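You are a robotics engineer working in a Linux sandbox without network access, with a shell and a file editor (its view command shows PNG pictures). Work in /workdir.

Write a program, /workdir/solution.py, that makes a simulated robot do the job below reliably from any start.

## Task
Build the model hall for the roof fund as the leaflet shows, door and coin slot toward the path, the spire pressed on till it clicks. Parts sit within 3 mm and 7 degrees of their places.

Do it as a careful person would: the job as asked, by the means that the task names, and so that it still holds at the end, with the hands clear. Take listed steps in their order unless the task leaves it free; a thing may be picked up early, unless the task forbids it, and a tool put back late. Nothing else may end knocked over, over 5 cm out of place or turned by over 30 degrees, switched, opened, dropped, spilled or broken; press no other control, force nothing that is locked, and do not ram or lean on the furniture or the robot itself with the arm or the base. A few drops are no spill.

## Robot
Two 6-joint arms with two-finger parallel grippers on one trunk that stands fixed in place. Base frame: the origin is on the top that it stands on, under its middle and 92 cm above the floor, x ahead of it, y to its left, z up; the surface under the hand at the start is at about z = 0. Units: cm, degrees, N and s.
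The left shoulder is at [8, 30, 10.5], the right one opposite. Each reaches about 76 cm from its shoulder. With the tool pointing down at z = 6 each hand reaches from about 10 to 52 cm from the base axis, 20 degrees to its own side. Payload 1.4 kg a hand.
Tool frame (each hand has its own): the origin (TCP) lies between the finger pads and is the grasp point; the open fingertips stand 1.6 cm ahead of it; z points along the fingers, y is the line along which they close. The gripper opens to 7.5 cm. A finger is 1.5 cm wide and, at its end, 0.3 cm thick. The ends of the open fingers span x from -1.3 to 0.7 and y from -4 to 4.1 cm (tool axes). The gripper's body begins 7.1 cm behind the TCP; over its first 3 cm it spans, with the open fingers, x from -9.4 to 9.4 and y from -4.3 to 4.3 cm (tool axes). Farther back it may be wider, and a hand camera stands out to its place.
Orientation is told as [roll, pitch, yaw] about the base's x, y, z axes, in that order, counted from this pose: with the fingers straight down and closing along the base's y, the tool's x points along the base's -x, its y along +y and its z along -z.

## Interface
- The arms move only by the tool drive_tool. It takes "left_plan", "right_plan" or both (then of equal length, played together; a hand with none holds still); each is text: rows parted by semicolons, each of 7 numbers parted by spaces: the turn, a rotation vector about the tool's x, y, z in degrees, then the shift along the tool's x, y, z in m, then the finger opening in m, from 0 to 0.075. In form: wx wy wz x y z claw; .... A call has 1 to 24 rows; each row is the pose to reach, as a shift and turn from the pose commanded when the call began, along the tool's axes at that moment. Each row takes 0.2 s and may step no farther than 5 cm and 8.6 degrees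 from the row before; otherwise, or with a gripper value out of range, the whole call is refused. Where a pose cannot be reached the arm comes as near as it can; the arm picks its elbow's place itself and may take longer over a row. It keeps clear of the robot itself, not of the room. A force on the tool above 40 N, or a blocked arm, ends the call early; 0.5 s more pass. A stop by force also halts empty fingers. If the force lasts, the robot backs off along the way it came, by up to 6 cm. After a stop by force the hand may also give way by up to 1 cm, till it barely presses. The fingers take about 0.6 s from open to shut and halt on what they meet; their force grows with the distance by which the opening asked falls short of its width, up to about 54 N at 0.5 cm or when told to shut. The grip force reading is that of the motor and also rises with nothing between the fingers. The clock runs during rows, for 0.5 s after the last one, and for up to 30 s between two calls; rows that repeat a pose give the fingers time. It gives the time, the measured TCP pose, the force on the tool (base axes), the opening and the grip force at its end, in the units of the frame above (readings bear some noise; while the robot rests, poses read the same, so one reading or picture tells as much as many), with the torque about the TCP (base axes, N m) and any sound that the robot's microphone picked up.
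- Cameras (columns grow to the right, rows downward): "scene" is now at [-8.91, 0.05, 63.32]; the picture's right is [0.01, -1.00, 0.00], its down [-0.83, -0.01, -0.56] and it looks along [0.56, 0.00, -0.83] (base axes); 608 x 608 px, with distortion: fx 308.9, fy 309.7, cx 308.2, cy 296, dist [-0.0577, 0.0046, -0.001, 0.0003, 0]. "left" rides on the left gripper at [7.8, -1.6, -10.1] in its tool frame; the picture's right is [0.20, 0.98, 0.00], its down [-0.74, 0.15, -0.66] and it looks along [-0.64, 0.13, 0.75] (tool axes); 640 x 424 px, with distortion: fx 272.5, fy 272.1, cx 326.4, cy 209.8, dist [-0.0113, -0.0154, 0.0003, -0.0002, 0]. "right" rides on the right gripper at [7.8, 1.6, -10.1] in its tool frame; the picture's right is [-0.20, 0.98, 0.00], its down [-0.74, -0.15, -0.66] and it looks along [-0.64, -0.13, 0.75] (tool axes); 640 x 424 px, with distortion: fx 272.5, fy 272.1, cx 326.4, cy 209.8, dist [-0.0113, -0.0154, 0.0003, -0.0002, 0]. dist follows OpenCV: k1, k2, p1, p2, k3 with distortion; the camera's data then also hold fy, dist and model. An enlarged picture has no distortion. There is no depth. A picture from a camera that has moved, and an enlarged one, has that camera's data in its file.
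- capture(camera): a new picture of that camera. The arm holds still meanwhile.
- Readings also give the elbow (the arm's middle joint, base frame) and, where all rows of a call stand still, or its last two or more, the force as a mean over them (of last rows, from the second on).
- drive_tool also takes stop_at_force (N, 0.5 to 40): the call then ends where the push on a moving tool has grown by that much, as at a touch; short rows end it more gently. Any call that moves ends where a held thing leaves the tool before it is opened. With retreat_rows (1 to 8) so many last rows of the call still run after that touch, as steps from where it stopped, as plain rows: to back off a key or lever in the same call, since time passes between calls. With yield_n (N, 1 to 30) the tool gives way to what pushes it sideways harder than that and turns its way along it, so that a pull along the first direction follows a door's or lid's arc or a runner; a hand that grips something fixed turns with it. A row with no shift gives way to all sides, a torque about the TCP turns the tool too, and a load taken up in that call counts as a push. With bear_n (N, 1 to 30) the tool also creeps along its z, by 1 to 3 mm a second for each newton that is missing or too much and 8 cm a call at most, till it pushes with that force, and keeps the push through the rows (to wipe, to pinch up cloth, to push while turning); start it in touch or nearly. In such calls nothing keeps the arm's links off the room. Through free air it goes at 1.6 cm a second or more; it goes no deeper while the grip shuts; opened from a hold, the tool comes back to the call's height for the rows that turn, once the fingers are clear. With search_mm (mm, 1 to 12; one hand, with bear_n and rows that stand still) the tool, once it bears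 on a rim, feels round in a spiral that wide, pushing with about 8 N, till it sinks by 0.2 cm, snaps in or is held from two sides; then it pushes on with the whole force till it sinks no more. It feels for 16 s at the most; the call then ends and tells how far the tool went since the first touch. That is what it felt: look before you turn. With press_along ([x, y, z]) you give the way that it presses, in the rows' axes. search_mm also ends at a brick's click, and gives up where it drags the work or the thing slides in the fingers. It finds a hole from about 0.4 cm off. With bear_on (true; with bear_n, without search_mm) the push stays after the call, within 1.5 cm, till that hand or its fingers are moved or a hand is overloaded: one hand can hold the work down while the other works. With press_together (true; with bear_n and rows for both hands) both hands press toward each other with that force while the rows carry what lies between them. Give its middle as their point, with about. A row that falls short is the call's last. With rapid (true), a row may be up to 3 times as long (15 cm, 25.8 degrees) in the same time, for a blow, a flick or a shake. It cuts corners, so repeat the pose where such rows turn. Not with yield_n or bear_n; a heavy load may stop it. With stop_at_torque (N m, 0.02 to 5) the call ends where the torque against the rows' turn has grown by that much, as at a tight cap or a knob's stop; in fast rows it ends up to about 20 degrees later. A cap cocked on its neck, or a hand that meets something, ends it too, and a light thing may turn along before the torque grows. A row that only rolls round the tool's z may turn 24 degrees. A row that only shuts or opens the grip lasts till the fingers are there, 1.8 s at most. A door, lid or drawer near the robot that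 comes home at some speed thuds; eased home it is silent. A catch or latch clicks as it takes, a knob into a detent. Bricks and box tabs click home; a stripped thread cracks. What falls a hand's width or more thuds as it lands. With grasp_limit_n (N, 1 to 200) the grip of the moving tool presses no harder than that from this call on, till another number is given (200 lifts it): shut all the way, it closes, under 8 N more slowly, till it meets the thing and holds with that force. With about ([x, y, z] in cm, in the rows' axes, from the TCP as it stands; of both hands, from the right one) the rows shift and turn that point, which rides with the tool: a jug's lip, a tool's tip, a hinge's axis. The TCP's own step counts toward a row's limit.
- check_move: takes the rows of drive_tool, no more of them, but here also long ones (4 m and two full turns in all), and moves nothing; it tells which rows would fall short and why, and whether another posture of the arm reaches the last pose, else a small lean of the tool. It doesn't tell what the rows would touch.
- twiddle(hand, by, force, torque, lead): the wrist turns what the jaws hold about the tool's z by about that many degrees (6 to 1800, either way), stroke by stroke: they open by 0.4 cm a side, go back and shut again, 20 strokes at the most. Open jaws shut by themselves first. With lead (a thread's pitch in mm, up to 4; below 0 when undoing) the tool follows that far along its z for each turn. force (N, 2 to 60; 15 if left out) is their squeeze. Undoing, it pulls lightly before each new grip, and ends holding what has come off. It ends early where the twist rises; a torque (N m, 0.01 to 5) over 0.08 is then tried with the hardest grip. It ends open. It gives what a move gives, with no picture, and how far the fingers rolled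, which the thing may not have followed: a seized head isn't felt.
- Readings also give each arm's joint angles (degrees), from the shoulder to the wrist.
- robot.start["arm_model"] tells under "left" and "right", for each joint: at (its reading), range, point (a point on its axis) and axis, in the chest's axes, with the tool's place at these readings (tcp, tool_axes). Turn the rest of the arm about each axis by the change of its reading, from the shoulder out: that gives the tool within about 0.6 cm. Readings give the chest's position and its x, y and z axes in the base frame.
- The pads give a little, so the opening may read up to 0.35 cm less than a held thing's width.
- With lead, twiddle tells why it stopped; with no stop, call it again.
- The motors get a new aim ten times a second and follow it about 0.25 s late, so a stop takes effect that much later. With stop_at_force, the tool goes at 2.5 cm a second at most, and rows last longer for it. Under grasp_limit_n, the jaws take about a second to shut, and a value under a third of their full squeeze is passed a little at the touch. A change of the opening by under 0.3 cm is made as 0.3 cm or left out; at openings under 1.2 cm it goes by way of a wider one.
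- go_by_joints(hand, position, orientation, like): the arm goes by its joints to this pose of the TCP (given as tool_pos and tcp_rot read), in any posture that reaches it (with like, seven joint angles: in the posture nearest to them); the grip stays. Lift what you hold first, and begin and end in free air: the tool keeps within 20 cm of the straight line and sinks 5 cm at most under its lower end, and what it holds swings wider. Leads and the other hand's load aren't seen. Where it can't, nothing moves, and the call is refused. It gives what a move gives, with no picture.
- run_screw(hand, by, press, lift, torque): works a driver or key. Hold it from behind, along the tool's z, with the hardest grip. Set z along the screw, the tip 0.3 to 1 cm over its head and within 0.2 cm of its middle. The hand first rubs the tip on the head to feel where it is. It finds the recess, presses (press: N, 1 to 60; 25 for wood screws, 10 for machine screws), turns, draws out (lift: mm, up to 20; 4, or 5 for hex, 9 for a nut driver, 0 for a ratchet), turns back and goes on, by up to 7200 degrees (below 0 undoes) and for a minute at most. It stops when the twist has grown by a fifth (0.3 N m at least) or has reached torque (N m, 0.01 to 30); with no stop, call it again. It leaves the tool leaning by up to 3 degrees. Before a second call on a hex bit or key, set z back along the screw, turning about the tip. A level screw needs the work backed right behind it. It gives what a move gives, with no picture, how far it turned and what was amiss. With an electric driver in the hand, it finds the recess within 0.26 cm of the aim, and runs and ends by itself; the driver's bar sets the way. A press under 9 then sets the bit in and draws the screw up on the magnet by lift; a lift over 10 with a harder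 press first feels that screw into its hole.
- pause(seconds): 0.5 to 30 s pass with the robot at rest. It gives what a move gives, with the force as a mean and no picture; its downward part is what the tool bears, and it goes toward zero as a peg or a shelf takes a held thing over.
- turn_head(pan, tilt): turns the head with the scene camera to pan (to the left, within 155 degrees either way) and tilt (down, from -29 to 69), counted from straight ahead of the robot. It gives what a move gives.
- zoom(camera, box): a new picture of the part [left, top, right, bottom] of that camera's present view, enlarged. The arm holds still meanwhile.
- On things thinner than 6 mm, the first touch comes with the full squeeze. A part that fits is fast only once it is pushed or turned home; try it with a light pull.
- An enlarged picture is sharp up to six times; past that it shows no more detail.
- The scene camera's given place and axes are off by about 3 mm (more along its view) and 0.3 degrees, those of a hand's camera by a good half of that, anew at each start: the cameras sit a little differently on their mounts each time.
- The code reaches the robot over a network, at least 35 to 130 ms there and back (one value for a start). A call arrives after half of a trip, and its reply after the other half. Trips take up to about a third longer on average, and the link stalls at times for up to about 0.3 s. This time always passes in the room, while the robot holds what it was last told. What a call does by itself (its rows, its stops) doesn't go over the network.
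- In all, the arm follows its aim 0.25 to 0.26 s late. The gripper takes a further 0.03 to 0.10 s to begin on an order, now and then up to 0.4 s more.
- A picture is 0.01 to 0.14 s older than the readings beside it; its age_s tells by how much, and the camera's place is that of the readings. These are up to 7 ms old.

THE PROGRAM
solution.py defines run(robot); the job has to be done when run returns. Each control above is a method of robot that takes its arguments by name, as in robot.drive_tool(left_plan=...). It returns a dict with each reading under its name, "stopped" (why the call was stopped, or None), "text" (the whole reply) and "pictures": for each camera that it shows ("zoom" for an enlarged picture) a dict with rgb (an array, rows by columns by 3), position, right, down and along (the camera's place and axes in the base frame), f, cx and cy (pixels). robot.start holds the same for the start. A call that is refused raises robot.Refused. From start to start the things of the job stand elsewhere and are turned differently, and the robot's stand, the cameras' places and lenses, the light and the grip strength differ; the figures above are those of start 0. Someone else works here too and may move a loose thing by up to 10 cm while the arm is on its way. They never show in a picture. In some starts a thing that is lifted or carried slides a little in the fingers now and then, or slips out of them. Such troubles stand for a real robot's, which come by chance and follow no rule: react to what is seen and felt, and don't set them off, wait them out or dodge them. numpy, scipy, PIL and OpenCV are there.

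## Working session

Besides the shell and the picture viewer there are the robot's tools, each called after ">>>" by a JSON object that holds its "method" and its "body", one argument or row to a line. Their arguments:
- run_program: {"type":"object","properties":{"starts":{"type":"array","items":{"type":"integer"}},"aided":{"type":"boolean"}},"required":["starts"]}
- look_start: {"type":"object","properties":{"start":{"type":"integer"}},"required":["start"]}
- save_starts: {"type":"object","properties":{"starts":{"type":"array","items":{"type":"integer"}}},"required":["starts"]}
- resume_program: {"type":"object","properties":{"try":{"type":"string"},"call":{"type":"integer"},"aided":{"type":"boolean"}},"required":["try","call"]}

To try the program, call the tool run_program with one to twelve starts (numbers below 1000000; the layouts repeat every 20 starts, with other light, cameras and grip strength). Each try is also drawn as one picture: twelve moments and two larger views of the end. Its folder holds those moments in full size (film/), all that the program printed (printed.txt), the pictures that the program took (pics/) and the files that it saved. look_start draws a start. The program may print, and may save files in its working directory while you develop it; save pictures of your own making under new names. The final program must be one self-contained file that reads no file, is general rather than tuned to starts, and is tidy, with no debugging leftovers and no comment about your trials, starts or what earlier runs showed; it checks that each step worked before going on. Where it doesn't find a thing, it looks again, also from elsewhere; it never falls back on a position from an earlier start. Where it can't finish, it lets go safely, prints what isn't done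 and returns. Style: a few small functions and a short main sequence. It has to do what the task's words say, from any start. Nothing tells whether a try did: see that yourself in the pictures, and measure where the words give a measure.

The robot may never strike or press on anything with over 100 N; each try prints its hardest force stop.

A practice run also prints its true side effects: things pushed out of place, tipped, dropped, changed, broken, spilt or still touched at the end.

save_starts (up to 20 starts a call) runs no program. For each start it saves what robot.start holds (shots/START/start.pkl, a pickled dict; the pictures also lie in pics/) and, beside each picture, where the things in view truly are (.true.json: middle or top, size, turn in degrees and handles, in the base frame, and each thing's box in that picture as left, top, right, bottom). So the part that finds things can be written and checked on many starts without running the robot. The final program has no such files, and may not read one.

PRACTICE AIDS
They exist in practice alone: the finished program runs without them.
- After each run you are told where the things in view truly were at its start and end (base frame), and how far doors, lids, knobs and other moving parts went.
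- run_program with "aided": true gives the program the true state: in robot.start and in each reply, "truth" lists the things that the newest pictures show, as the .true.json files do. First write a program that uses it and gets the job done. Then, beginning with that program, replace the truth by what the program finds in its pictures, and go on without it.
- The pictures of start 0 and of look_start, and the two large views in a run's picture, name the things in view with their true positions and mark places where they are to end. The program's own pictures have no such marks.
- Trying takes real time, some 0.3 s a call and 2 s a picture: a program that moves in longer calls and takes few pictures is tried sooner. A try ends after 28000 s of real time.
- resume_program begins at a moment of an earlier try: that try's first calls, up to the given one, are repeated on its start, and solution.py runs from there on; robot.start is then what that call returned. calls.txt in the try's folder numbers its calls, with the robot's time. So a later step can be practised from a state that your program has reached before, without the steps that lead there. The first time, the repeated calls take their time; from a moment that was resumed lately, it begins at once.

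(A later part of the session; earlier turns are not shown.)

```bash
cd /workdir; ls; wc -l src/*.py solution.py
```

```text
an1.py
an2.py
an4.py
an5.py
an6.py
an7.py
b2.py
b3.py
b4.py
bundle.py
dev.py
devlog.py
devrun.py
ed.py
errs.pkl
exp2.py
exp3.py
exp4.py
exp5.py
exp6.py
exp7.py
fitk.py
kin.py
meas.py
mk.sh
mont.py
o1.txt
o2.txt
pics
poses.pkl
rect.py
rl.py
runs
shots
sm.py
solution.py
src
start0
t1.py
t2.py
t3.py
t4.py
tab.py
tfind.py
tplan.py
v.py
    62 src/a_base.py
    98 src/b_shape.py
   109 src/c_parts.py
   234 src/d_vision.py
   214 src/e_arm.py
   134 src/f_find.py
   233 src/g_site.py
    56 src/h_work.py
   179 src/i_place.py
   111 src/j_main.py
  1452 solution.py
  2882 total
```

```bash
cd /workdir; cat src/a_base.py src/b_shape.py src/c_parts.py
```

```text
"""Builds the model hall: finds each part, aligns it by the hand camera, and sets it in."""
import itertools
import re

import cv2
import numpy as np
from scipy.spatial import ConvexHull, cKDTree
from scipy.spatial.transform import Rotation

DEG = np.pi / 180
inv = np.linalg.inv
norm = np.linalg.norm
LOG = [] #dev


class Trouble(Exception):
    """A step that did not work."""


class Stopped(Trouble):
    """A move that the robot ended early."""


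# ---------------------------------------------------------------- poses (4 x 4, cm)

def frame(place=(0, 0, 0), turn=np.eye(3)):
    pose = np.eye(4)
    pose[:3, :3], pose[:3, 3] = turn, place
    return pose


def rot(vector):
    return cv2.Rodrigues(np.array(vector, float))[0]


def upright(x, y, z, yaw=0.0):
    return frame((x, y, z), rot((0, 0, yaw * DEG)))


def raised(pose, height):
    return frame((0, 0, height)) @ pose


def apply(pose, points):
    return np.asarray(points, float) @ pose[:3, :3].T + pose[:3, 3]


def twist(step, centre):
    """The motion that turns by step[3:] about centre and shifts by step[:3]."""
    turn = rot(step[3:])
    return frame(centre - turn @ centre + step[:3], turn)


def offset(pose, goal):
    """Shift and rotation vector, in base axes, that lead from pose to goal."""
    turn = Rotation.from_matrix(goal[:3, :3] @ pose[:3, :3].T).as_rotvec()
    return np.concatenate([goal[:3, 3] - pose[:3, 3], turn])


def unit(vectors):
    return vectors / np.maximum(norm(vectors, axis=-1, keepdims=True), 1e-9)


# ---------------------------------------------------------------- shapes

def rect(x, y, along_x, along_y):
    return [(x + i * along_x / 2, y + j * along_y / 2) for i, j in ((-1, -1), (1, -1), (1, 1), (-1, 1))]


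def circle(x, y, radius, sides=20):
    return [(x + radius * np.cos(a), y + radius * np.sin(a)) for a in np.arange(sides) * 2 * np.pi / sides]


def level(outline, z):
    return [(x, y, z) for x, y in outline]


class Shape:
    """Edges to look for in pictures, and convex solids that hide things and stand in the way."""

    def __init__(self, sunk=0.0):
        self.edges, self.solids, self.cones, self.corners = [], [], [], []
        self.sunk = sunk

    @property
    def outline(self):
        return np.vstack(self.corners)

    def loop(self, points):
        self.edges += list(zip(points, points[1:] + points[:1]))
        return self

    def solid(self, points):
        self.solids.append(np.unique(ConvexHull(points).equations.round(5), axis=0))
        self.corners.append(np.array(points, float))
        return self

    def cage(self, one, other):
        self.edges += list(zip(one, other))
        return self.loop(one).loop(other)

    def block(self, one, other):
        return self.cage(one, other).solid(one + other)

    def box(self, outline, low, high):
        return self.block(level(outline, low), level(outline, high))

    def peg(self, along_x, along_y, height, chamfer=0.1):
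        """A box on the foot, with its lower edges cut."""
        tip, full = level(rect(0, 0, along_x - 2 * chamfer, along_y - 2 * chamfer), 0), rect(0, 0, along_x, along_y)
        return self.loop(tip).cage(level(full, chamfer), level(full, height)).solid(tip + level(full, chamfer) + level(full, height))

    def lathe(self, profile):
        """A round body from (radius, height) pairs."""
        for radius, z in profile:
            self.loop(level(circle(0, 0, radius * 1.004, 28), z))
        for (r0, z0), (r1, z1) in zip(profile, profile[1:]):
            self.cones.append((r0, z0, r1, z1))
            self.solid(level(circle(0, 0, r0, 14), z0) + level(circle(0, 0, r1, 14), z1))
        return self

    def lines(self, eye):
        """The edges, with the outlines that round bodies have when seen from eye."""
        lines = list(self.edges)
        for r0, z0, r1, z1 in self.cones:
            reach = (r0 + (r1 - r0) * (eye[2] - z0) / (z1 - z0)) / norm(eye[:2])
            for side in (-1, 1):
                a = np.arctan2(eye[1], eye[0]) + side * np.arccos(np.clip(reach, -1, 1))
                tall = abs(reach) < 1
                lines.append([(r * np.cos(a), r * np.sin(a), z) for r, z in ((r0, z0), (r1, z1) if tall else (r0, z0))])
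        return np.array(lines, float).reshape(-1, 2, 3)


class Thing:
    def __init__(self, kind, shape, pose):
        self.kind, self.shape, self.pose = kind, shape, pose
        self.held, self.strayed = False, False

    @property
    def outline(self):
        return apply(self.pose, self.shape.outline)


def hidden(points, eye, things):
    """Which points the things hide from the eye."""
    covered = np.zeros(len(points), bool)
    for thing in things:
        back = inv(thing.pose)
        start, end = apply(back, points), apply(back, eye)
        for planes in thing.shape.solids:
            here = start @ planes[:, :3].T + planes[:, 3] + 0.012
            there = planes[:, :3] @ end + planes[:, 3] + 0.012
            near = np.flatnonzero(~((here > 0) & (there > 0)).any(1))
            here = here[near]
            cross = here / np.where(here == there, 1e-9, here - there)
            enter = np.where(here > 0, cross, 0).max(1)
            leave = np.where(there > 0, cross, 1).min(1)
            covered[near[leave > enter]] = True
    return covered


# ---------------------------------------------------------------- the kit (cm; z up from each part's foot)

HOUSE_X, POST_X, POST_Y = 2.5, 3.6, 5.5


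def plate_shape(hole=1.15, px=3.6, py=5.5, hx=2.5, rx=-3.05, rw=2.45, rl=4.56, sx=-5.6, sy=6.6, sh=0.873, th=0.44, p0=-4.28, p1=-7.73, pw=3.22):
    shape = Shape(sunk=0.8).box(rect(0, 0, 15.6, 18.4), 0, 2)
    for x, y in rect(hx, 0, 2 * px, 2 * py):
        shape.loop(level(rect(x, y, hole, hole), 2))
    for outline in (rect(rx, 0, rw, rl), rect((p0 + p1) / 2, 0, p0 - p1, pw), rect(sx, -sy, sh, sh), circle(sx, sy, th)):
        shape.loop(level(outline, 2))
    return shape


def post_shape(a=0.893, g=0.307, d=0.396, peg=1.08, foot=1.4, top=8.0, c=0.12):
    outline = [(-a, -a), (-g, -a), (-g, -d), (g, -d), (g, -a), (a, -a), (a, -g), (d, -g), (d, g), (a, g), (a, a), (-a, a)]
    shape = Shape(sunk=foot + 0.1).cage(level(outline, foot), level(outline, top)).peg(peg, peg, foot, c)
    for x0, x1, y0, y1 in ((-a, -g, -a, a), (-a, a, g, a), (-a, d, -d, a), (g, a, -a, -g)):
        shape.solid(list(itertools.product((x0, x1), (y0, y1), (foot, top))))
    return shape


def wall_shape(length, windows, door=False, t=0.49, h=6.49, w0=2.38, w1=5.17, ww=1.81, wx=0.28, dw=2.8, d0=1.0, dh=5.04, dx=0.525, c=0.1, wy=3.0, dl=0.0):
    shape = Shape(sunk=1.0).peg(t, length + dl, h, c)
    for x, y in itertools.product((-wx, wx), windows):
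        shape.loop([(x, u, v) for u, v in rect(y * wy, (w0 + w1) / 2, ww, w1 - w0)])
    if door:
        shape.box(rect(-(dx + t / 2) / 2, 0, dx - t / 2, dw), d0, dh)
    return shape


def roof_shape(hw=5.6, hl=7.49, e0=0.8, e1=1.2, ridge=4.79, s=3.39, sh=1.67, top=6.39, cx=2.6, cy=-5.2, c=1.98, ch=1.08, ct=5.2,
               y0=-3.02, y1=-4.4, yl=4.42, px=6.52, py=9.0, pc=0.2):
    gable = [(-hw, e0), (hw, e0), (hw, e1), (0, ridge), (-hw, e1)]
    on_slope = lambda outline: [(x, y, ridge - abs(x) * (ridge - e1) / hw + 0.02) for x, y in outline]
    shape = Shape(sunk=0.5).block(*([(x, y, z) for x, z in gable] for y in (-hl, hl))).peg(px, py, e0, pc)
    for x, y, outer, inner, z in ((0, 0, s, sh, top), (cx, cy, c, ch, ct)):
        foot = rect(x, y, outer, outer)
        shape.box(foot, 2, z).loop(level(rect(x, y, inner, inner), z))
        shape.loop(on_slope([foot[0], (x, foot[0][1]), foot[1], foot[2], (x, foot[2][1]), foot[3]]))
    return shape.loop(on_slope(rect((y0 + y1) / 2, 0, y0 - y1, yl)))


def tower_shape(a=2.59, foot=1.0, top=3.8, peg=1.6, pin=0.4, tip=4.77, c=0.12, lw=1.41, l0=1.81, lp=0.4, lh=0.21):
    shape = Shape(sunk=foot + 0.1).peg(peg, peg, foot, c).box(rect(0, 0, a, a), foot, top)
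    for yaw, k in itertools.product((0, 90, 180, 270), range(4)):
        shape.loop(apply(upright(0, 0, 0, yaw), [(a / 2 + 0.02, y, z) for y, z in rect(0, l0 + k * lp, lw, lh)]).tolist())
    return shape.lathe([(pin, top), (pin, tip - 0.12), (pin - 0.12, tip)])


def chimney_shape(a=1.59, foot=1.0, top=3.6, peg=1.0, flue=0.92, c=0.12):
    shape = Shape(sunk=foot + 0.1).peg(peg, peg, foot, c).box(rect(0, 0, a, a), foot, top)
    return shape.loop(level(rect(0, 0, flue, flue), top))


def step_shape(w=2.2, l=4.4, low=1.05, top=1.6, x=-0.05, c=0.17):
    return Shape().peg(w, l, low, c).box(rect((x + w / 2) / 2, 0, w / 2 - x, l), low, top)


def sign_shape(t=0.77, l=4.0, low=3.1, top=5.3, stem=0.79, c=0.12):
    return Shape(sunk=1.6).peg(stem, stem, low, c).box(rect(0, 0, t, l), low, top)


def tree_shape(stem=0.4, low=3.3, r0=1.5, r1=1.52, mid=5.13, r2=0.3, top=7.16):
    return Shape(sunk=1.6).lathe([(stem - 0.1, 0), (stem, 0.1), (stem, low)]).lathe([(r0, low), (r1, mid), (r2, top)])


def spire_shape(r=1.6, low=1.0, r1=1.48, tip=0.17, top=4.0):
    return Shape().lathe([(r, 0), (r, low)]).lathe([(r1, low), (tip, top)])


# a finger's sections: the place along the tool's z, its ends in x, and its thickness
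FINGER = np.array([(-6.8, -9.3, 1.0, 2.4), (-4.7, -6.5, 0.9, 1.7), (-1.5, -3.5, 0.7, 0.8), (1.7, -0.5, 0.5, 0.25)])


def finger_shape(width, grow=0.0):
    shape = Shape()
    for side, k in itertools.product((-1, 1), range(len(FINGER) - 1)):
        shape.solid([(x, side * (width / 2 + y), z + grow) for z, far, near, thick in FINGER[k:k + 2]
                     for x in (far - grow, near + grow) for y in (-grow, thick + grow)])
    return shape.solid(list(itertools.product((-9.3, 1.8), (-5.5, 5.5), (-10, -6.8))))


class Kind:
    """period: the turn after which the part looks the same; grips: (the fingers' closing direction as a
    turn from the part's y, the width there, the middle of the pads)."""

    def __init__(self, shape, colour, period, grips, lean=0.3):
        self.shape, self.colour, self.period = shape, colour, period
        self.grips = [(turn + half, width, np.array(pad)) for turns, width, pad in grips for turn in turns for half in (0, 180)]
        self.standing = np.array([0.5, 0.5, 0.02, 0.3 * DEG, lean * DEG, 10 * DEG])


ROUND = range(0, 180, 30)
KINDS = {
    "plate": Kind(plate_shape(), "lawn", 360, []),
    "roof": Kind(roof_shape(), "slate", 360, [([90], 3.4, (0, 0, 5.3)), ([0], 3.4, (0, 0, 6.1))]),
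    "long wall": Kind(wall_shape(10.1, (-1, 0, 1), wy=2.85), "red", 180, [([90], 0.5, (0, 0, 5.4))], lean=2),
    "door wall": Kind(wall_shape(10.1, (-1, 1), True, wy=3.0), "red", 360, [([90], 0.8, (-0.14, 0, 5.0))], lean=3),
    "short wall": Kind(wall_shape(6.3, (0,)), "red", 180, [([90], 0.5, (0, 0, 5.4))], lean=2),
    "post": Kind(post_shape(), "white", 360, [([0, 90], 1.8, (0, 0, 5.6))]),
    "tower": Kind(tower_shape(), "white", 90, [([0, 90], 2.6, (0, 0, 2.8))]),
    "step": Kind(step_shape(), "grey", 360, [([0], 4.4, (-0.15, 0, 1.85)), ([90], 2.2, (0, 0, 1.45))]),
    "chimney": Kind(chimney_shape(), "orange", 90, [([0, 90], 1.6, (0, 0, 2.8))]),
    "spire": Kind(spire_shape(), "teal", 1, [(ROUND, 3.2, (0, 0, 1.3))]),
    "tree": Kind(tree_shape(), "leaf", 1, [(ROUND, 3.0, (0, 0, 4.5))]),
    "sign": Kind(sign_shape(), "yellow", 360, [([0], 4.0, (0, 0, 4.5)), ([90], 0.8, (0, 0, 4.5))]),
}
```

```bash
cd /workdir; cat src/d_vision.py src/e_arm.py
```

```text
# ---------------------------------------------------------------- fitting shapes to pictures

class View:
    """A picture without distortion, and the pose of its camera."""

    def __init__(self, picture):
        self.f, self.centre = picture["f"], np.array([picture["cx"], picture["cy"]]) - 0.5
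        self.rgb = np.ascontiguousarray(picture["rgb"], np.uint8)
        self.size = np.array(self.rgb.shape[1::-1])
        if picture.get("dist") is not None:
            matrix = lambda fy: np.array([[self.f, 0, self.centre[0]], [0, fy, self.centre[1]], [0, 0, 1]])
            maps = cv2.initUndistortRectifyMap(matrix(picture["fy"]), np.array(picture["dist"], float), None,
                                               matrix(self.f), tuple(map(int, self.size)), cv2.CV_32FC1)
            self.rgb = cv2.remap(self.rgb, *maps, cv2.INTER_CUBIC, borderMode=cv2.BORDER_REPLICATE)
        self.image = cv2.GaussianBlur(self.rgb.astype(np.float32), (0, 0), 0.8)
        self.image *= 130 / self.image.mean()
        axes = np.array([picture["right"], picture["down"], picture["along"]]).T
        self.pose = frame(picture["position"], Rotation.from_matrix(axes).as_matrix())

    def project(self, points):
        local = apply(inv(self.pose), points)
        return self.centre + self.f * local[..., :2] / np.maximum(local[..., 2:], 0.5)

    def shows(self, pixels, margin=3):
        return ((pixels >= margin) & (pixels <= self.size - 1 - margin)).all(-1)

    def ray(self, pixel):
        return self.pose[:3, :3] @ np.r_[(np.asarray(pixel) - self.centre) / self.f, 1]


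def read_pixels(image, pixels):
    flat = pixels.reshape(len(pixels), -1, 2).astype(np.float32)
    values = cv2.remap(image, flat[..., 0], flat[..., 1], cv2.INTER_LINEAR, borderMode=cv2.BORDER_REPLICATE)
    return values.reshape(pixels.shape[:-1] + image.shape[2:])


def edge_points(view, things, others, spacing=6):
    """Points on the edges of the things that the view should show, and the edges' directions."""
    eye, points, directions = view.pose[:3, 3], [], []
    for thing in things:
        lines = thing.shape.lines(apply(inv(thing.pose), eye))
        ends = view.project(apply(thing.pose, lines))
        share = np.minimum(norm(ends[:, 1] - ends[:, 0], axis=1), 900) / spacing
        counts = np.floor(share + np.arange(len(share)) * 0.618 % 1).astype(int)
        line = np.repeat(np.arange(len(lines)), counts)
        part = (np.arange(len(line)) - np.repeat(np.cumsum(counts) - counts, counts) + 0.5) / counts[line]
        run = lines[line, 1] - lines[line, 0]
        local = lines[line, 0] + run * part[:, None]
        keep = view.shows(view.project(apply(thing.pose, local))) & (thing.held | (local[:, 2] >= thing.shape.sunk))
        points.append(apply(thing.pose, local[keep]))
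        directions.append(unit(run[keep]) @ thing.pose[:3, :3].T)
    points, directions = np.vstack(points), np.vstack(directions)
    seen = ~hidden(points, eye, set(things) | set(others))
    return points[seen], directions[seen]


def image_normals(view, points, directions):
    pixels = view.project(points)
    tangents = unit(view.project(points + 0.02 * directions) - pixels)
    return pixels, tangents[:, ::-1] * (1, -1)


class Edges:
    """For each edge point, the colour steps that the picture has across it."""

    def __init__(self, view, things, others, reach):
        self.view = view
        self.points, directions = edge_points(view, things, others)
        self.pixels, self.normals = image_normals(view, self.points, directions)
        self.steps = self.strength = np.zeros((0, 2 * reach + 1))
        self.trust = np.ones(len(self.points))
        if not len(self.points):
            return
        across, along = np.arange(-reach - 2, reach + 3), np.array([-2.0, -1, 0, 1, 2])
        grid = (self.pixels[:, None, None] + across[:, None, None] * self.normals[:, None, None]
                + along[:, None] * (self.normals[:, ::-1] * (1, -1))[:, None, None])
        profile = read_pixels(view.image, grid).mean(2)
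        slope = norm(profile[:, 2:] - profile[:, :-2], axis=2) / 2
        before, peak, after = slope[:, :-2], slope[:, 1:-1], slope[:, 2:]
        self.steps = across[2:-2] + (after - before) / np.maximum(2 * (2 * peak - before - after), 1e-6)
        nearby = cv2.dilate(peak, np.ones((1, 9), np.uint8))
        is_step = (peak > before) & (peak >= after) & (peak > 0.35 * nearby)
        self.strength = is_step * np.clip((peak - 2) / 10, 0, 1)
        if reach <= 5:
            self.share_out()

    def share_out(self):
        """Leaves each step to the nearest of the edges that run side by side, and drops those that blur into one."""
        one, other = cKDTree(self.pixels).query_pairs(11, output_type="ndarray").T
        one, other = np.r_[one, other], np.r_[other, one]
        apart = self.pixels[other] - self.pixels[one]
        across = (apart * self.normals[one]).sum(1)
        beside = ((np.abs((self.normals[one] * self.normals[other]).sum(1)) > 0.95) & (np.abs(across) > 0.6)
                  & ((apart ** 2).sum(1) - across ** 2 < 16))
        for side in (-1, 1):
            room, rivals = np.full(len(self.pixels), 99.0), beside & (across * side > 0)
            np.minimum.at(room, one[rivals], np.abs(across[rivals]))
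            self.strength *= self.steps * side < room[:, None] / 2
            self.trust = self.trust * np.clip((room - 2) / 2, 0.05, 1)

    def errors(self, move, scale):
        """Each point's distance from its likeliest step after the move, and how much that counts."""
        moved = ((self.view.project(apply(move, self.points)) - self.pixels) * self.normals).sum(1)
        gaps = np.where(self.strength > 0, self.steps - moved[:, None], 0)
        weights = self.strength / (1 + (gaps / scale) ** 2) ** 2
        rows, best = np.arange(len(gaps)), weights.argmax(1)
        return gaps[rows, best], weights[rows, best]

    def jacobian(self, move, centre):
        points = apply(move, self.points)
        local = apply(inv(self.view.pose), points)
        slant = -(self.normals * local[:, :2]).sum(1) / local[:, 2]
        shift = self.view.f / local[:, 2:] * np.c_[self.normals, slant] @ self.view.pose[:3, :3].T
        return np.c_[shift, np.cross(points - centre, shift)]


def fit(views, things, others, about, spread, reaches=(8, 4, 2), moved=np.eye(4)):
    """The rigid motion of the things that lays their edges on those of the pictures.

    spread is the doubt (cm, radians) along the axes of the pose about; moved is a first guess.
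    Returns the motion and the share of the edge points that were found."""
    axes = np.kron(np.eye(2), about[:3, :3])
    stiffness = axes @ np.diag(np.asarray(spread, float) ** -2) @ axes.T
    rest = [other for other in others if other not in things]
    found = 0.0
    for reach in reaches:
        copies = [copy_of(thing, moved @ thing.pose) for thing in things]
        edges, move = [Edges(view, copies, rest, reach + 1) for view in views], np.eye(4)
        for scale in np.geomspace(reach, max(reach / 3, 0.9), 5):
            pose = move @ moved @ about
            matrix, pull = stiffness.copy(), stiffness @ offset(pose, about)
            for one in edges:
                gaps, weights = one.errors(move, scale)
                rows = one.jacobian(move, pose[:3, 3])
                weighted = rows.T * weights * one.trust / (1.5 * scale) ** 2
                matrix += weighted @ rows
                pull += weighted @ gaps
            move = twist(np.linalg.solve(matrix, pull), pose[:3, 3]) @ move
        moved = move @ moved
        found = (sum(one.trust[one.errors(move, 2.0)[1] > 0.25].sum() for one in edges)
                 / (sum(one.trust.sum() for one in edges) + 5))
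    return moved, found


def copy_of(thing, pose):
    copy = Thing(thing.kind, thing.shape, pose)
    copy.held = thing.held
    return copy


def edge_maps(view, blur):
    """For eight directions, how much the picture has an edge with that normal near each pixel."""
    dx, dy = (cv2.Sobel(view.image, cv2.CV_32F, *order, scale=1 / 8) for order in ((1, 0), (0, 1)))
    xx, yy, xy = (dx * dx).sum(2), (dy * dy).sum(2), (dx * dy).sum(2)
    strength = np.clip((np.sqrt(xx + yy) - 2.5) / 10, 0, 1) / (xx + yy + 1e-3)
    maps = [strength * ((xx - yy) * np.cos(a) + 2 * xy * np.sin(a)) for a in np.arange(8) * np.pi / 4]
    return np.array([cv2.GaussianBlur(np.maximum(m, -0.2).astype(np.float32), (0, 0), blur) for m in maps])


def direction_bins(normals):
    return np.round(np.arctan2(normals[:, 1], normals[:, 0]) * 8 / np.pi).astype(int) % 8


def best_shift(view, maps, points, directions, reach, stride=2):
    """The shift in pixels that lays the edge points best on the edge maps, and its score."""
    pixels, normals = image_normals(view, points, directions)
    shifts = np.arange(-reach, reach + 1, stride)
    columns, rows = (np.clip(np.round(pixels[:, k, None]).astype(int) + shifts, 0, view.size[k] - 1) for k in (0, 1))
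    score = maps[direction_bins(normals)[:, None, None], rows[:, :, None], columns[:, None, :]].mean(0)
    row, column = np.unravel_index(score.argmax(), score.shape)
    return np.array([shifts[column], shifts[row]]), score[row, column]


def camera_guesses(view, things, others, centre, spread):
    """The likeliest motions of the things before the camera: the best of many random ones, bettered in ever smaller steps."""
    edges, random = Edges(view, things, others, 0), np.random.default_rng(0)
    chosen = random.permutation(len(edges.points))[:200]
    points, bins, rows = edges.points[chosen], direction_bins(edges.normals[chosen]), edges.jacobian(np.eye(4), centre)[chosen]
    steps = np.zeros((1, 6))
    for blur, stray, count, keep in ((5, 99, 12000, 120), (4, 5, 50, 50), (2.5, 3, 60, 20), (2, 2, 100, 10), (1.5, 1, 100, 3)):
        scatter = inv(np.diag(spread ** -2.0) + rows.T @ rows / len(rows) / (stray / 2) ** 2)
        trials = (steps[:, None] + random.multivariate_normal(np.zeros(6), scatter, (len(steps), count))).astype(np.float32)
        moved = points + trials[..., None, :3] + np.cross(trials[..., None, 3:], points - centre)
        pixels = np.clip(np.round(view.project(moved)).astype(int), 0, view.size - 1)
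        scores = edge_maps(view, blur)[bins, pixels[..., 1], pixels[..., 0]].mean(2)
        if len(steps) > 1:
            trials, scores = trials[np.arange(len(steps)), scores.argmax(1)], scores.max(1)
        steps = trials.reshape(-1, 6)[np.argsort(-scores.ravel())[:keep]]
    return [twist(step, centre) for step in steps]


def register(view, things, others, centre, doubt):
    """Corrects the camera's pose, which may be off by about doubt degrees round centre, by things whose places are known.

    Returns the share of their edges that were found."""
    if len(edge_points(view, things, others)[0]) < 25:
        return 0.0
    results = []

    def refine(guess, reaches):
        riders = [copy_of(o, o.pose) if o.held else copy_of(o, guess @ o.pose) for o in others if o not in things]
        results.append(fit([view], things, riders, frame(centre), np.repeat([0.3, DEG], 3) * doubt, reaches, guess))

    if doubt < 1:
        refine(np.eye(4), (7, 4, 2))
    if not results or results[0][1] < 0.82:
        doubt = max(doubt, 1.2)
        for guess in camera_guesses(view, things, others, centre, np.repeat([0.3, DEG], 3) * doubt):
            refine(guess, (5, 3, 2))
    motion, found = max(results, key=lambda result: result[1])
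    view.pose = inv(motion) @ view.pose
    return found


def slide_guesses(view, part, others, tool):
    """The likeliest ways in which a part may have slid and turned between the fingers, as motions."""
    points, directions = edge_points(view, [part], others, spacing=4)
    maps, guesses = edge_maps(view, 1.2), []
    shifts = np.array(list(itertools.product(np.arange(-1.5, 1.6, 0.12), [0], np.arange(-0.8, 2.5, 0.12)))) @ tool[:3, :3].T
    for angle in np.arange(-30, 31, 2.5) * DEG if len(points) else []:
        turn = twist(np.r_[0, 0, 0, tool[:3, 1] * angle], apply(tool, (0, 0, 1)))
        normals = image_normals(view, apply(turn, points), directions @ turn[:3, :3].T)[1]
        pixels = np.clip(np.round(view.project(apply(turn, points) + shifts[:, None])).astype(int), 0, view.size - 1)
        scores = maps[direction_bins(normals), pixels[..., 1], pixels[..., 0]].mean(1)
        guesses.append((scores.max(), frame(shifts[scores.argmax()]) @ turn))
    return [motion for _, motion in sorted(guesses, key=lambda guess: -guess[0])[:4]]


def agreement(views, things, others):
    """How well the pictures show the things' edges where they should be, from 0 to 1."""
    edges = [Edges(view, things, others, 3) for view in views]
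    return sum(one.errors(np.eye(4), 2.0)[1] @ one.trust for one in edges) / (sum(one.trust.sum() for one in edges) + 5)


# ---------------------------------------------------------------- the arms

DOWN = np.diag([-1.0, 1.0, -1.0])
JOINTS = [0, 1, 3, 4, 5, 6]
PLAY = np.array([0.5, 1.3, 1.1, 1.1, 0.7, 0.7]) * DEG  # how far friction lets each joint trail its command
SAG = np.array([0, 0.15, 0.2, 0, 0, 0]) * DEG
SHOULDER = np.eye(6)[1]  # the joint that alone lowers the hand almost straight down
WRIST = np.array([0, 0, 0, 1, 1, 1.0])
STIFFNESS = np.array([120, 120, 120, 40, 40, 40.0])  # N m a radian, at the most
PARKED = np.radians([-25, -15, 85, 60, 90, 0])


def tool_turn(yaw, lean):
    """The tool's axes, turned by yaw and with the fingers leaning away from the camera."""
    return rot((0, 0, yaw * DEG)) @ rot((0, -lean * DEG, 0)) @ DOWN


class Arm:
    """One arm: its joints as commanded, as read, and as they truly are (read + error)."""

    def __init__(self, robot, side):
        self.robot, self.side = robot, side
        model, chest = robot.start["arm_model"][side], np.array(robot.start["chest position"])
        self.home, self.limits = np.radians(model["at"])[JOINTS], np.radians(model["range"])[JOINTS]
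        self.pivots, self.axes = np.array(model["point"])[JOINTS] + chest, unit(np.array(model["axis"])[JOINTS])
        self.home_pose = frame(model["tcp"] + chest, Rotation.from_matrix(np.transpose(model["tool_axes"])).as_matrix())
        self.error, self.errors, self.opening = np.zeros(6), [], 7.5
        self.part, self.hold, self.first_hold, self.other = None, None, None, None
        self.sag, self.clicked = SAG.copy(), False
        self.note(robot.start)
        self.command = self.joints.copy()
        self.mount = inv(self.forward(self.joints)[0]) @ View(robot.start["pictures"][side]).pose

    def forward(self, joints):
        """The tool's pose and its Jacobian."""
        turn, shift, axes, pivots = np.eye(3), np.zeros(3), np.zeros((6, 3)), np.zeros((6, 3))
        for k, vector in enumerate(self.axes * (joints - self.home)[:, None]):
            axes[k], pivots[k] = turn @ self.axes[k], turn @ self.pivots[k] + shift
            turn = turn @ rot(vector)
            shift = pivots[k] - turn @ self.pivots[k]
        pose = frame(shift, turn) @ self.home_pose
        return pose, np.hstack([np.cross(axes, pose[:3, 3] - pivots), axes]).T

    def solve(self, goal, joints):
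        """The joint angles for a tool pose, or None."""
        for _ in range(16):
            pose, jacobian = self.forward(joints)
            miss = offset(pose, goal)
            if np.abs(miss).max() < 1e-4:
                return joints
            step = np.linalg.lstsq(jacobian, miss, rcond=1e-6)[0]
            joints = joints + step * min(1, 0.5 / np.abs(step).max())
        return None

    def note(self, reply):
        """Takes in the readings; the finer pose reading sharpens those of the joints."""
        value = lambda name: reply[f"{self.side}_{name}"]
        joints = np.radians(value("joint angles"))[JOINTS]
        read = frame(value("tool_pos"), Rotation.from_euler("xyz", value("tcp_rot"), degrees=True).as_matrix() @ DOWN)
        pose, jacobian = self.forward(joints)
        weights = np.repeat([1 / 0.008, 1 / (0.04 * DEG), 1 / (0.04 * DEG)], [3, 3, 6])
        rows, miss = np.r_[jacobian, np.eye(6)], np.r_[offset(pose, read), np.zeros(6)]
        self.joints = joints + np.linalg.lstsq(rows * weights[:, None], miss * weights, rcond=None)[0]
        self.width, self.force, self.reply = value("width"), np.array(value("contact_force")), reply
        self.clicked |= bool(re.search(r"heard:.*(snap|click)", reply["text"]))

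    @property
    def pose(self):
        return self.forward(self.joints + self.error)[0]

    @property
    def load(self):
        """The pose of the held part."""
        return self.pose @ self.hold

    def learn(self, camera_pose):
        """Takes the joints' error from where the hand camera truly is."""
        joints = self.solve(camera_pose @ inv(self.mount), self.joints + self.error)
        if joints is not None:
            self.error = joints - self.joints
            self.errors.append((self.joints, self.error))

    def recall(self, joints):
        """Assumes that the tool is off as it was last seen to be in a posture like this one."""
        if self.errors:
            seen, error = min(self.errors[::-1], key=lambda sample: round(norm(sample[0] - joints) / 0.2))
            place = (self.forward(joints)[0] + self.forward(seen + error)[0] - self.forward(seen)[0])[:3, 3]
            true = self.solve(frame(place, self.forward(joints + error)[0][:3, :3]), joints + error)
            self.error = error if true is None else true - joints

    def margin(self, joints):
        return min((joints - self.limits[:, 0]).min(), (self.limits[:, 1] - joints).min()) / DEG

    def posture(self, goal):
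        """The joint angles, elbow up, that bring the tool to the goal, or None."""
        x, y, _ = goal[:3, 3] - self.pivots[0]
        seed = np.radians([0, 20, 70, 60, 90, 0])
        seed[0] = np.arctan2(y, x) * self.axes[0, 2]
        pose, jacobian = self.forward(seed)
        turn = Rotation.from_matrix(goal[:3, :3] @ pose[:3, :3].T).as_rotvec()
        seed[5] = turn @ jacobian[3:, 5]
        joints = self.solve(goal, seed)
        return None if joints is None else (joints + np.pi) % (2 * np.pi) - np.pi

    def reach(self, goal):
        """The readings at which the tool truly is at the goal, near its present pose."""
        joints = self.solve(goal, self.joints + self.error)
        if joints is None or self.margin(joints - self.error) < -1:
            raise Trouble("a pose is out of reach")
        return joints - self.error

    def over(self, goal, height):
        """The pose from which the shoulder alone lowers the hand by that height to the goal."""
        joints = self.reach(goal) + self.error
        return self.forward(joints + SHOULDER * height / self.forward(joints)[1][2, 1])[0]

    def trim(self, goal):
        """The readings that bring the held part nearest to the goal by the shoulder and the wrist alone."""
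        joints, free = self.joints.copy(), np.flatnonzero(SHOULDER + WRIST)
        weights = 1 / np.array([0.01, 0.01, 0.01, DEG, DEG, 0.2 * DEG])
        for _ in range(3):
            pose, rows = self.forward(joints + self.error)
            held = pose @ self.hold
            rows[:3] += np.cross(rows[3:].T, held[:3, 3] - pose[:3, 3]).T
            joints[free] += np.linalg.lstsq(rows[:, free] * weights[:, None], offset(held, goal) * weights, rcond=None)[0]
        return joints

    def drive(self, path, opening=None, **options):
        """Commands a list of joint angles, with rows put in where a step is long."""
        self.opening = self.opening if opening is None else opening
        rows, last = [], self.command
        for joints in np.clip(path, self.limits[:, 0], self.limits[:, 1]):
            steps = np.array([self.forward(one)[1] @ (joints - last) for one in np.linspace(last, joints, 5)])
            count = int(max(norm(steps[:, :3], axis=1).max() / 3.6, norm(steps[:, 3:], axis=1).max() / (7.6 * DEG),
                            np.abs(joints - last).max() / (7 * DEG))) + 1
            rows += list(np.linspace(last, joints, count + 1)[1:])
            last = joints
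        for first in range(0, len(rows), 24):
            back, plan = inv(self.forward(self.command)[0]), []
            for joints in rows[first:first + 24]:
                step = offset(np.eye(4), back @ self.forward(joints)[0])
                plan.append(" ".join(f"{v:.6f}" for v in np.r_[step[3:] / DEG, step[:3] / 100, self.opening / 100]))
                self.command = joints
            self.note(self.robot.drive_tool(**{f"{self.side}_plan": ";".join(plan)}, **options))
            LOG.append(("drive", self.side, np.array(rows[first:first + 24]), self.joints, self.width, self.force, self.reply["stopped"], self.reply["text"])) #dev
            if self.reply["stopped"]:
                self.other.note(self.reply)
                self.command, self.other.command = self.joints.copy(), self.other.joints.copy()
                raise Stopped(self.reply["stopped"])

    def anchor(self, joints):
        """Commands joint angles outright, so that the commanded pose is known exactly."""
        pose = self.forward(joints)[0]
        angles = Rotation.from_matrix(pose[:3, :3] @ DOWN).as_euler("xyz", degrees=True)
        self.note(self.robot.go_by_joints(hand=self.side, position=pose[:3, 3].tolist(), orientation=angles.tolist(),
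                                          like=np.insert(joints / DEG, 2, 0).tolist()))
        self.command = joints

    def glide(self, goal, pace=0.4, **options):
        """Goes straight to a tool pose, pace cm a row, leading each joint by its play."""
        start, step = self.pose, offset(self.pose, goal)
        count = int(max(norm(step[:3]) / pace, norm(step[3:]) / (1.5 * DEG))) + 2
        path = np.array([self.reach(twist(step * share, start[:3, 3]) @ start) for share in np.linspace(0, 1, count)])
        lead = 0.85 * PLAY * np.clip(np.gradient(path, axis=0) * count / (0.15 * DEG), -1, 1)
        self.drive(list(path + lead - SAG) + [path[-1] + lead[-1] - SAG, path[-1] - SAG], **options)

    def settle(self, joints, which=1.0):
        """Brings the chosen joints to these angles by a dying shake that gets them past their friction."""
        middle = np.where(which, joints - self.sag, self.joints - SAG)
        shake = which * PLAY * (1, 1, -1, 1, 1, 1)
        swings = np.array([1.7, -1.4, 1.25, -1.12, 1.02, -0.93, 0.85, -0.77])
        self.drive([middle - swing * shake for swing in np.repeat(np.r_[swings, 0], 2)])
        self.sag += 0.4 * which * np.clip(self.joints - joints, -0.3 * DEG, 0.3 * DEG)

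    def dip(self, angle, extra=0.0):
        """Turns the shoulder alone to this reading; the other joints stay stuck. Then it leans on by
        extra, with a tremor that lets the wrist give way to a guiding edge."""
        way, rest = np.sign(angle - self.joints[1]), self.joints - np.where(WRIST, self.sag, SAG)
        count = int(abs(angle - self.joints[1]) / (0.25 * DEG)) + 2
        turns = np.linspace(0, angle - self.joints[1], count) + way * 0.9 * PLAY[1]
        path = [rest] + [rest + SHOULDER * turn for turn in turns]
        for row in range(9 if extra else 0):
            tremor = 0.7 * PLAY * WRIST * (-1) ** ((row + np.arange(6)) // 2)
            path.append(rest + SHOULDER * (turns[-1] + extra * min(1, row / 4)) + tremor)
        self.drive(path + [rest + SHOULDER * (turns[-1] + extra)])

    def push(self, force):
        """Moves the command toward where the motors press straight down with this force."""
        wrench = np.r_[self.force + (0, 0, -force), self.reply[f"{self.side}_torque"]] * (0.01, 0.01, 0.01, 1, 1, 1)
        step = self.forward(self.joints)[1].T @ wrench / STIFFNESS
        self.drive(np.linspace(self.command, self.command + step, 4)[[1, 2, 3, 3, 3]])

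    def grip(self, opening):
        self.drive([self.command] * 4, opening)

    def still_holds(self):
        """Whether the part is yet between the fingers; if not, it is given up."""
        if self.part:
            self.grip(0)
            if self.width < 0.15:
                self.part.held, self.part.strayed, self.part = False, True, None
        return self.part is not None

    def rise(self, height):
        """Goes straight up as far as the arm reaches, and the rest of the way by the shoulder."""
        for share in (1, 0.6, 0.3, 0):
            goal = raised(self.pose, height * share)
            joints = self.solve(goal, self.joints + self.error)
            if joints is not None and self.margin(joints - self.error) > -1:
                self.glide(goal, pace=0.3)
                break
        if share < 1:
            self.dip(self.joints[1] - shoulder_turn(self, height * (1 - share)))
```

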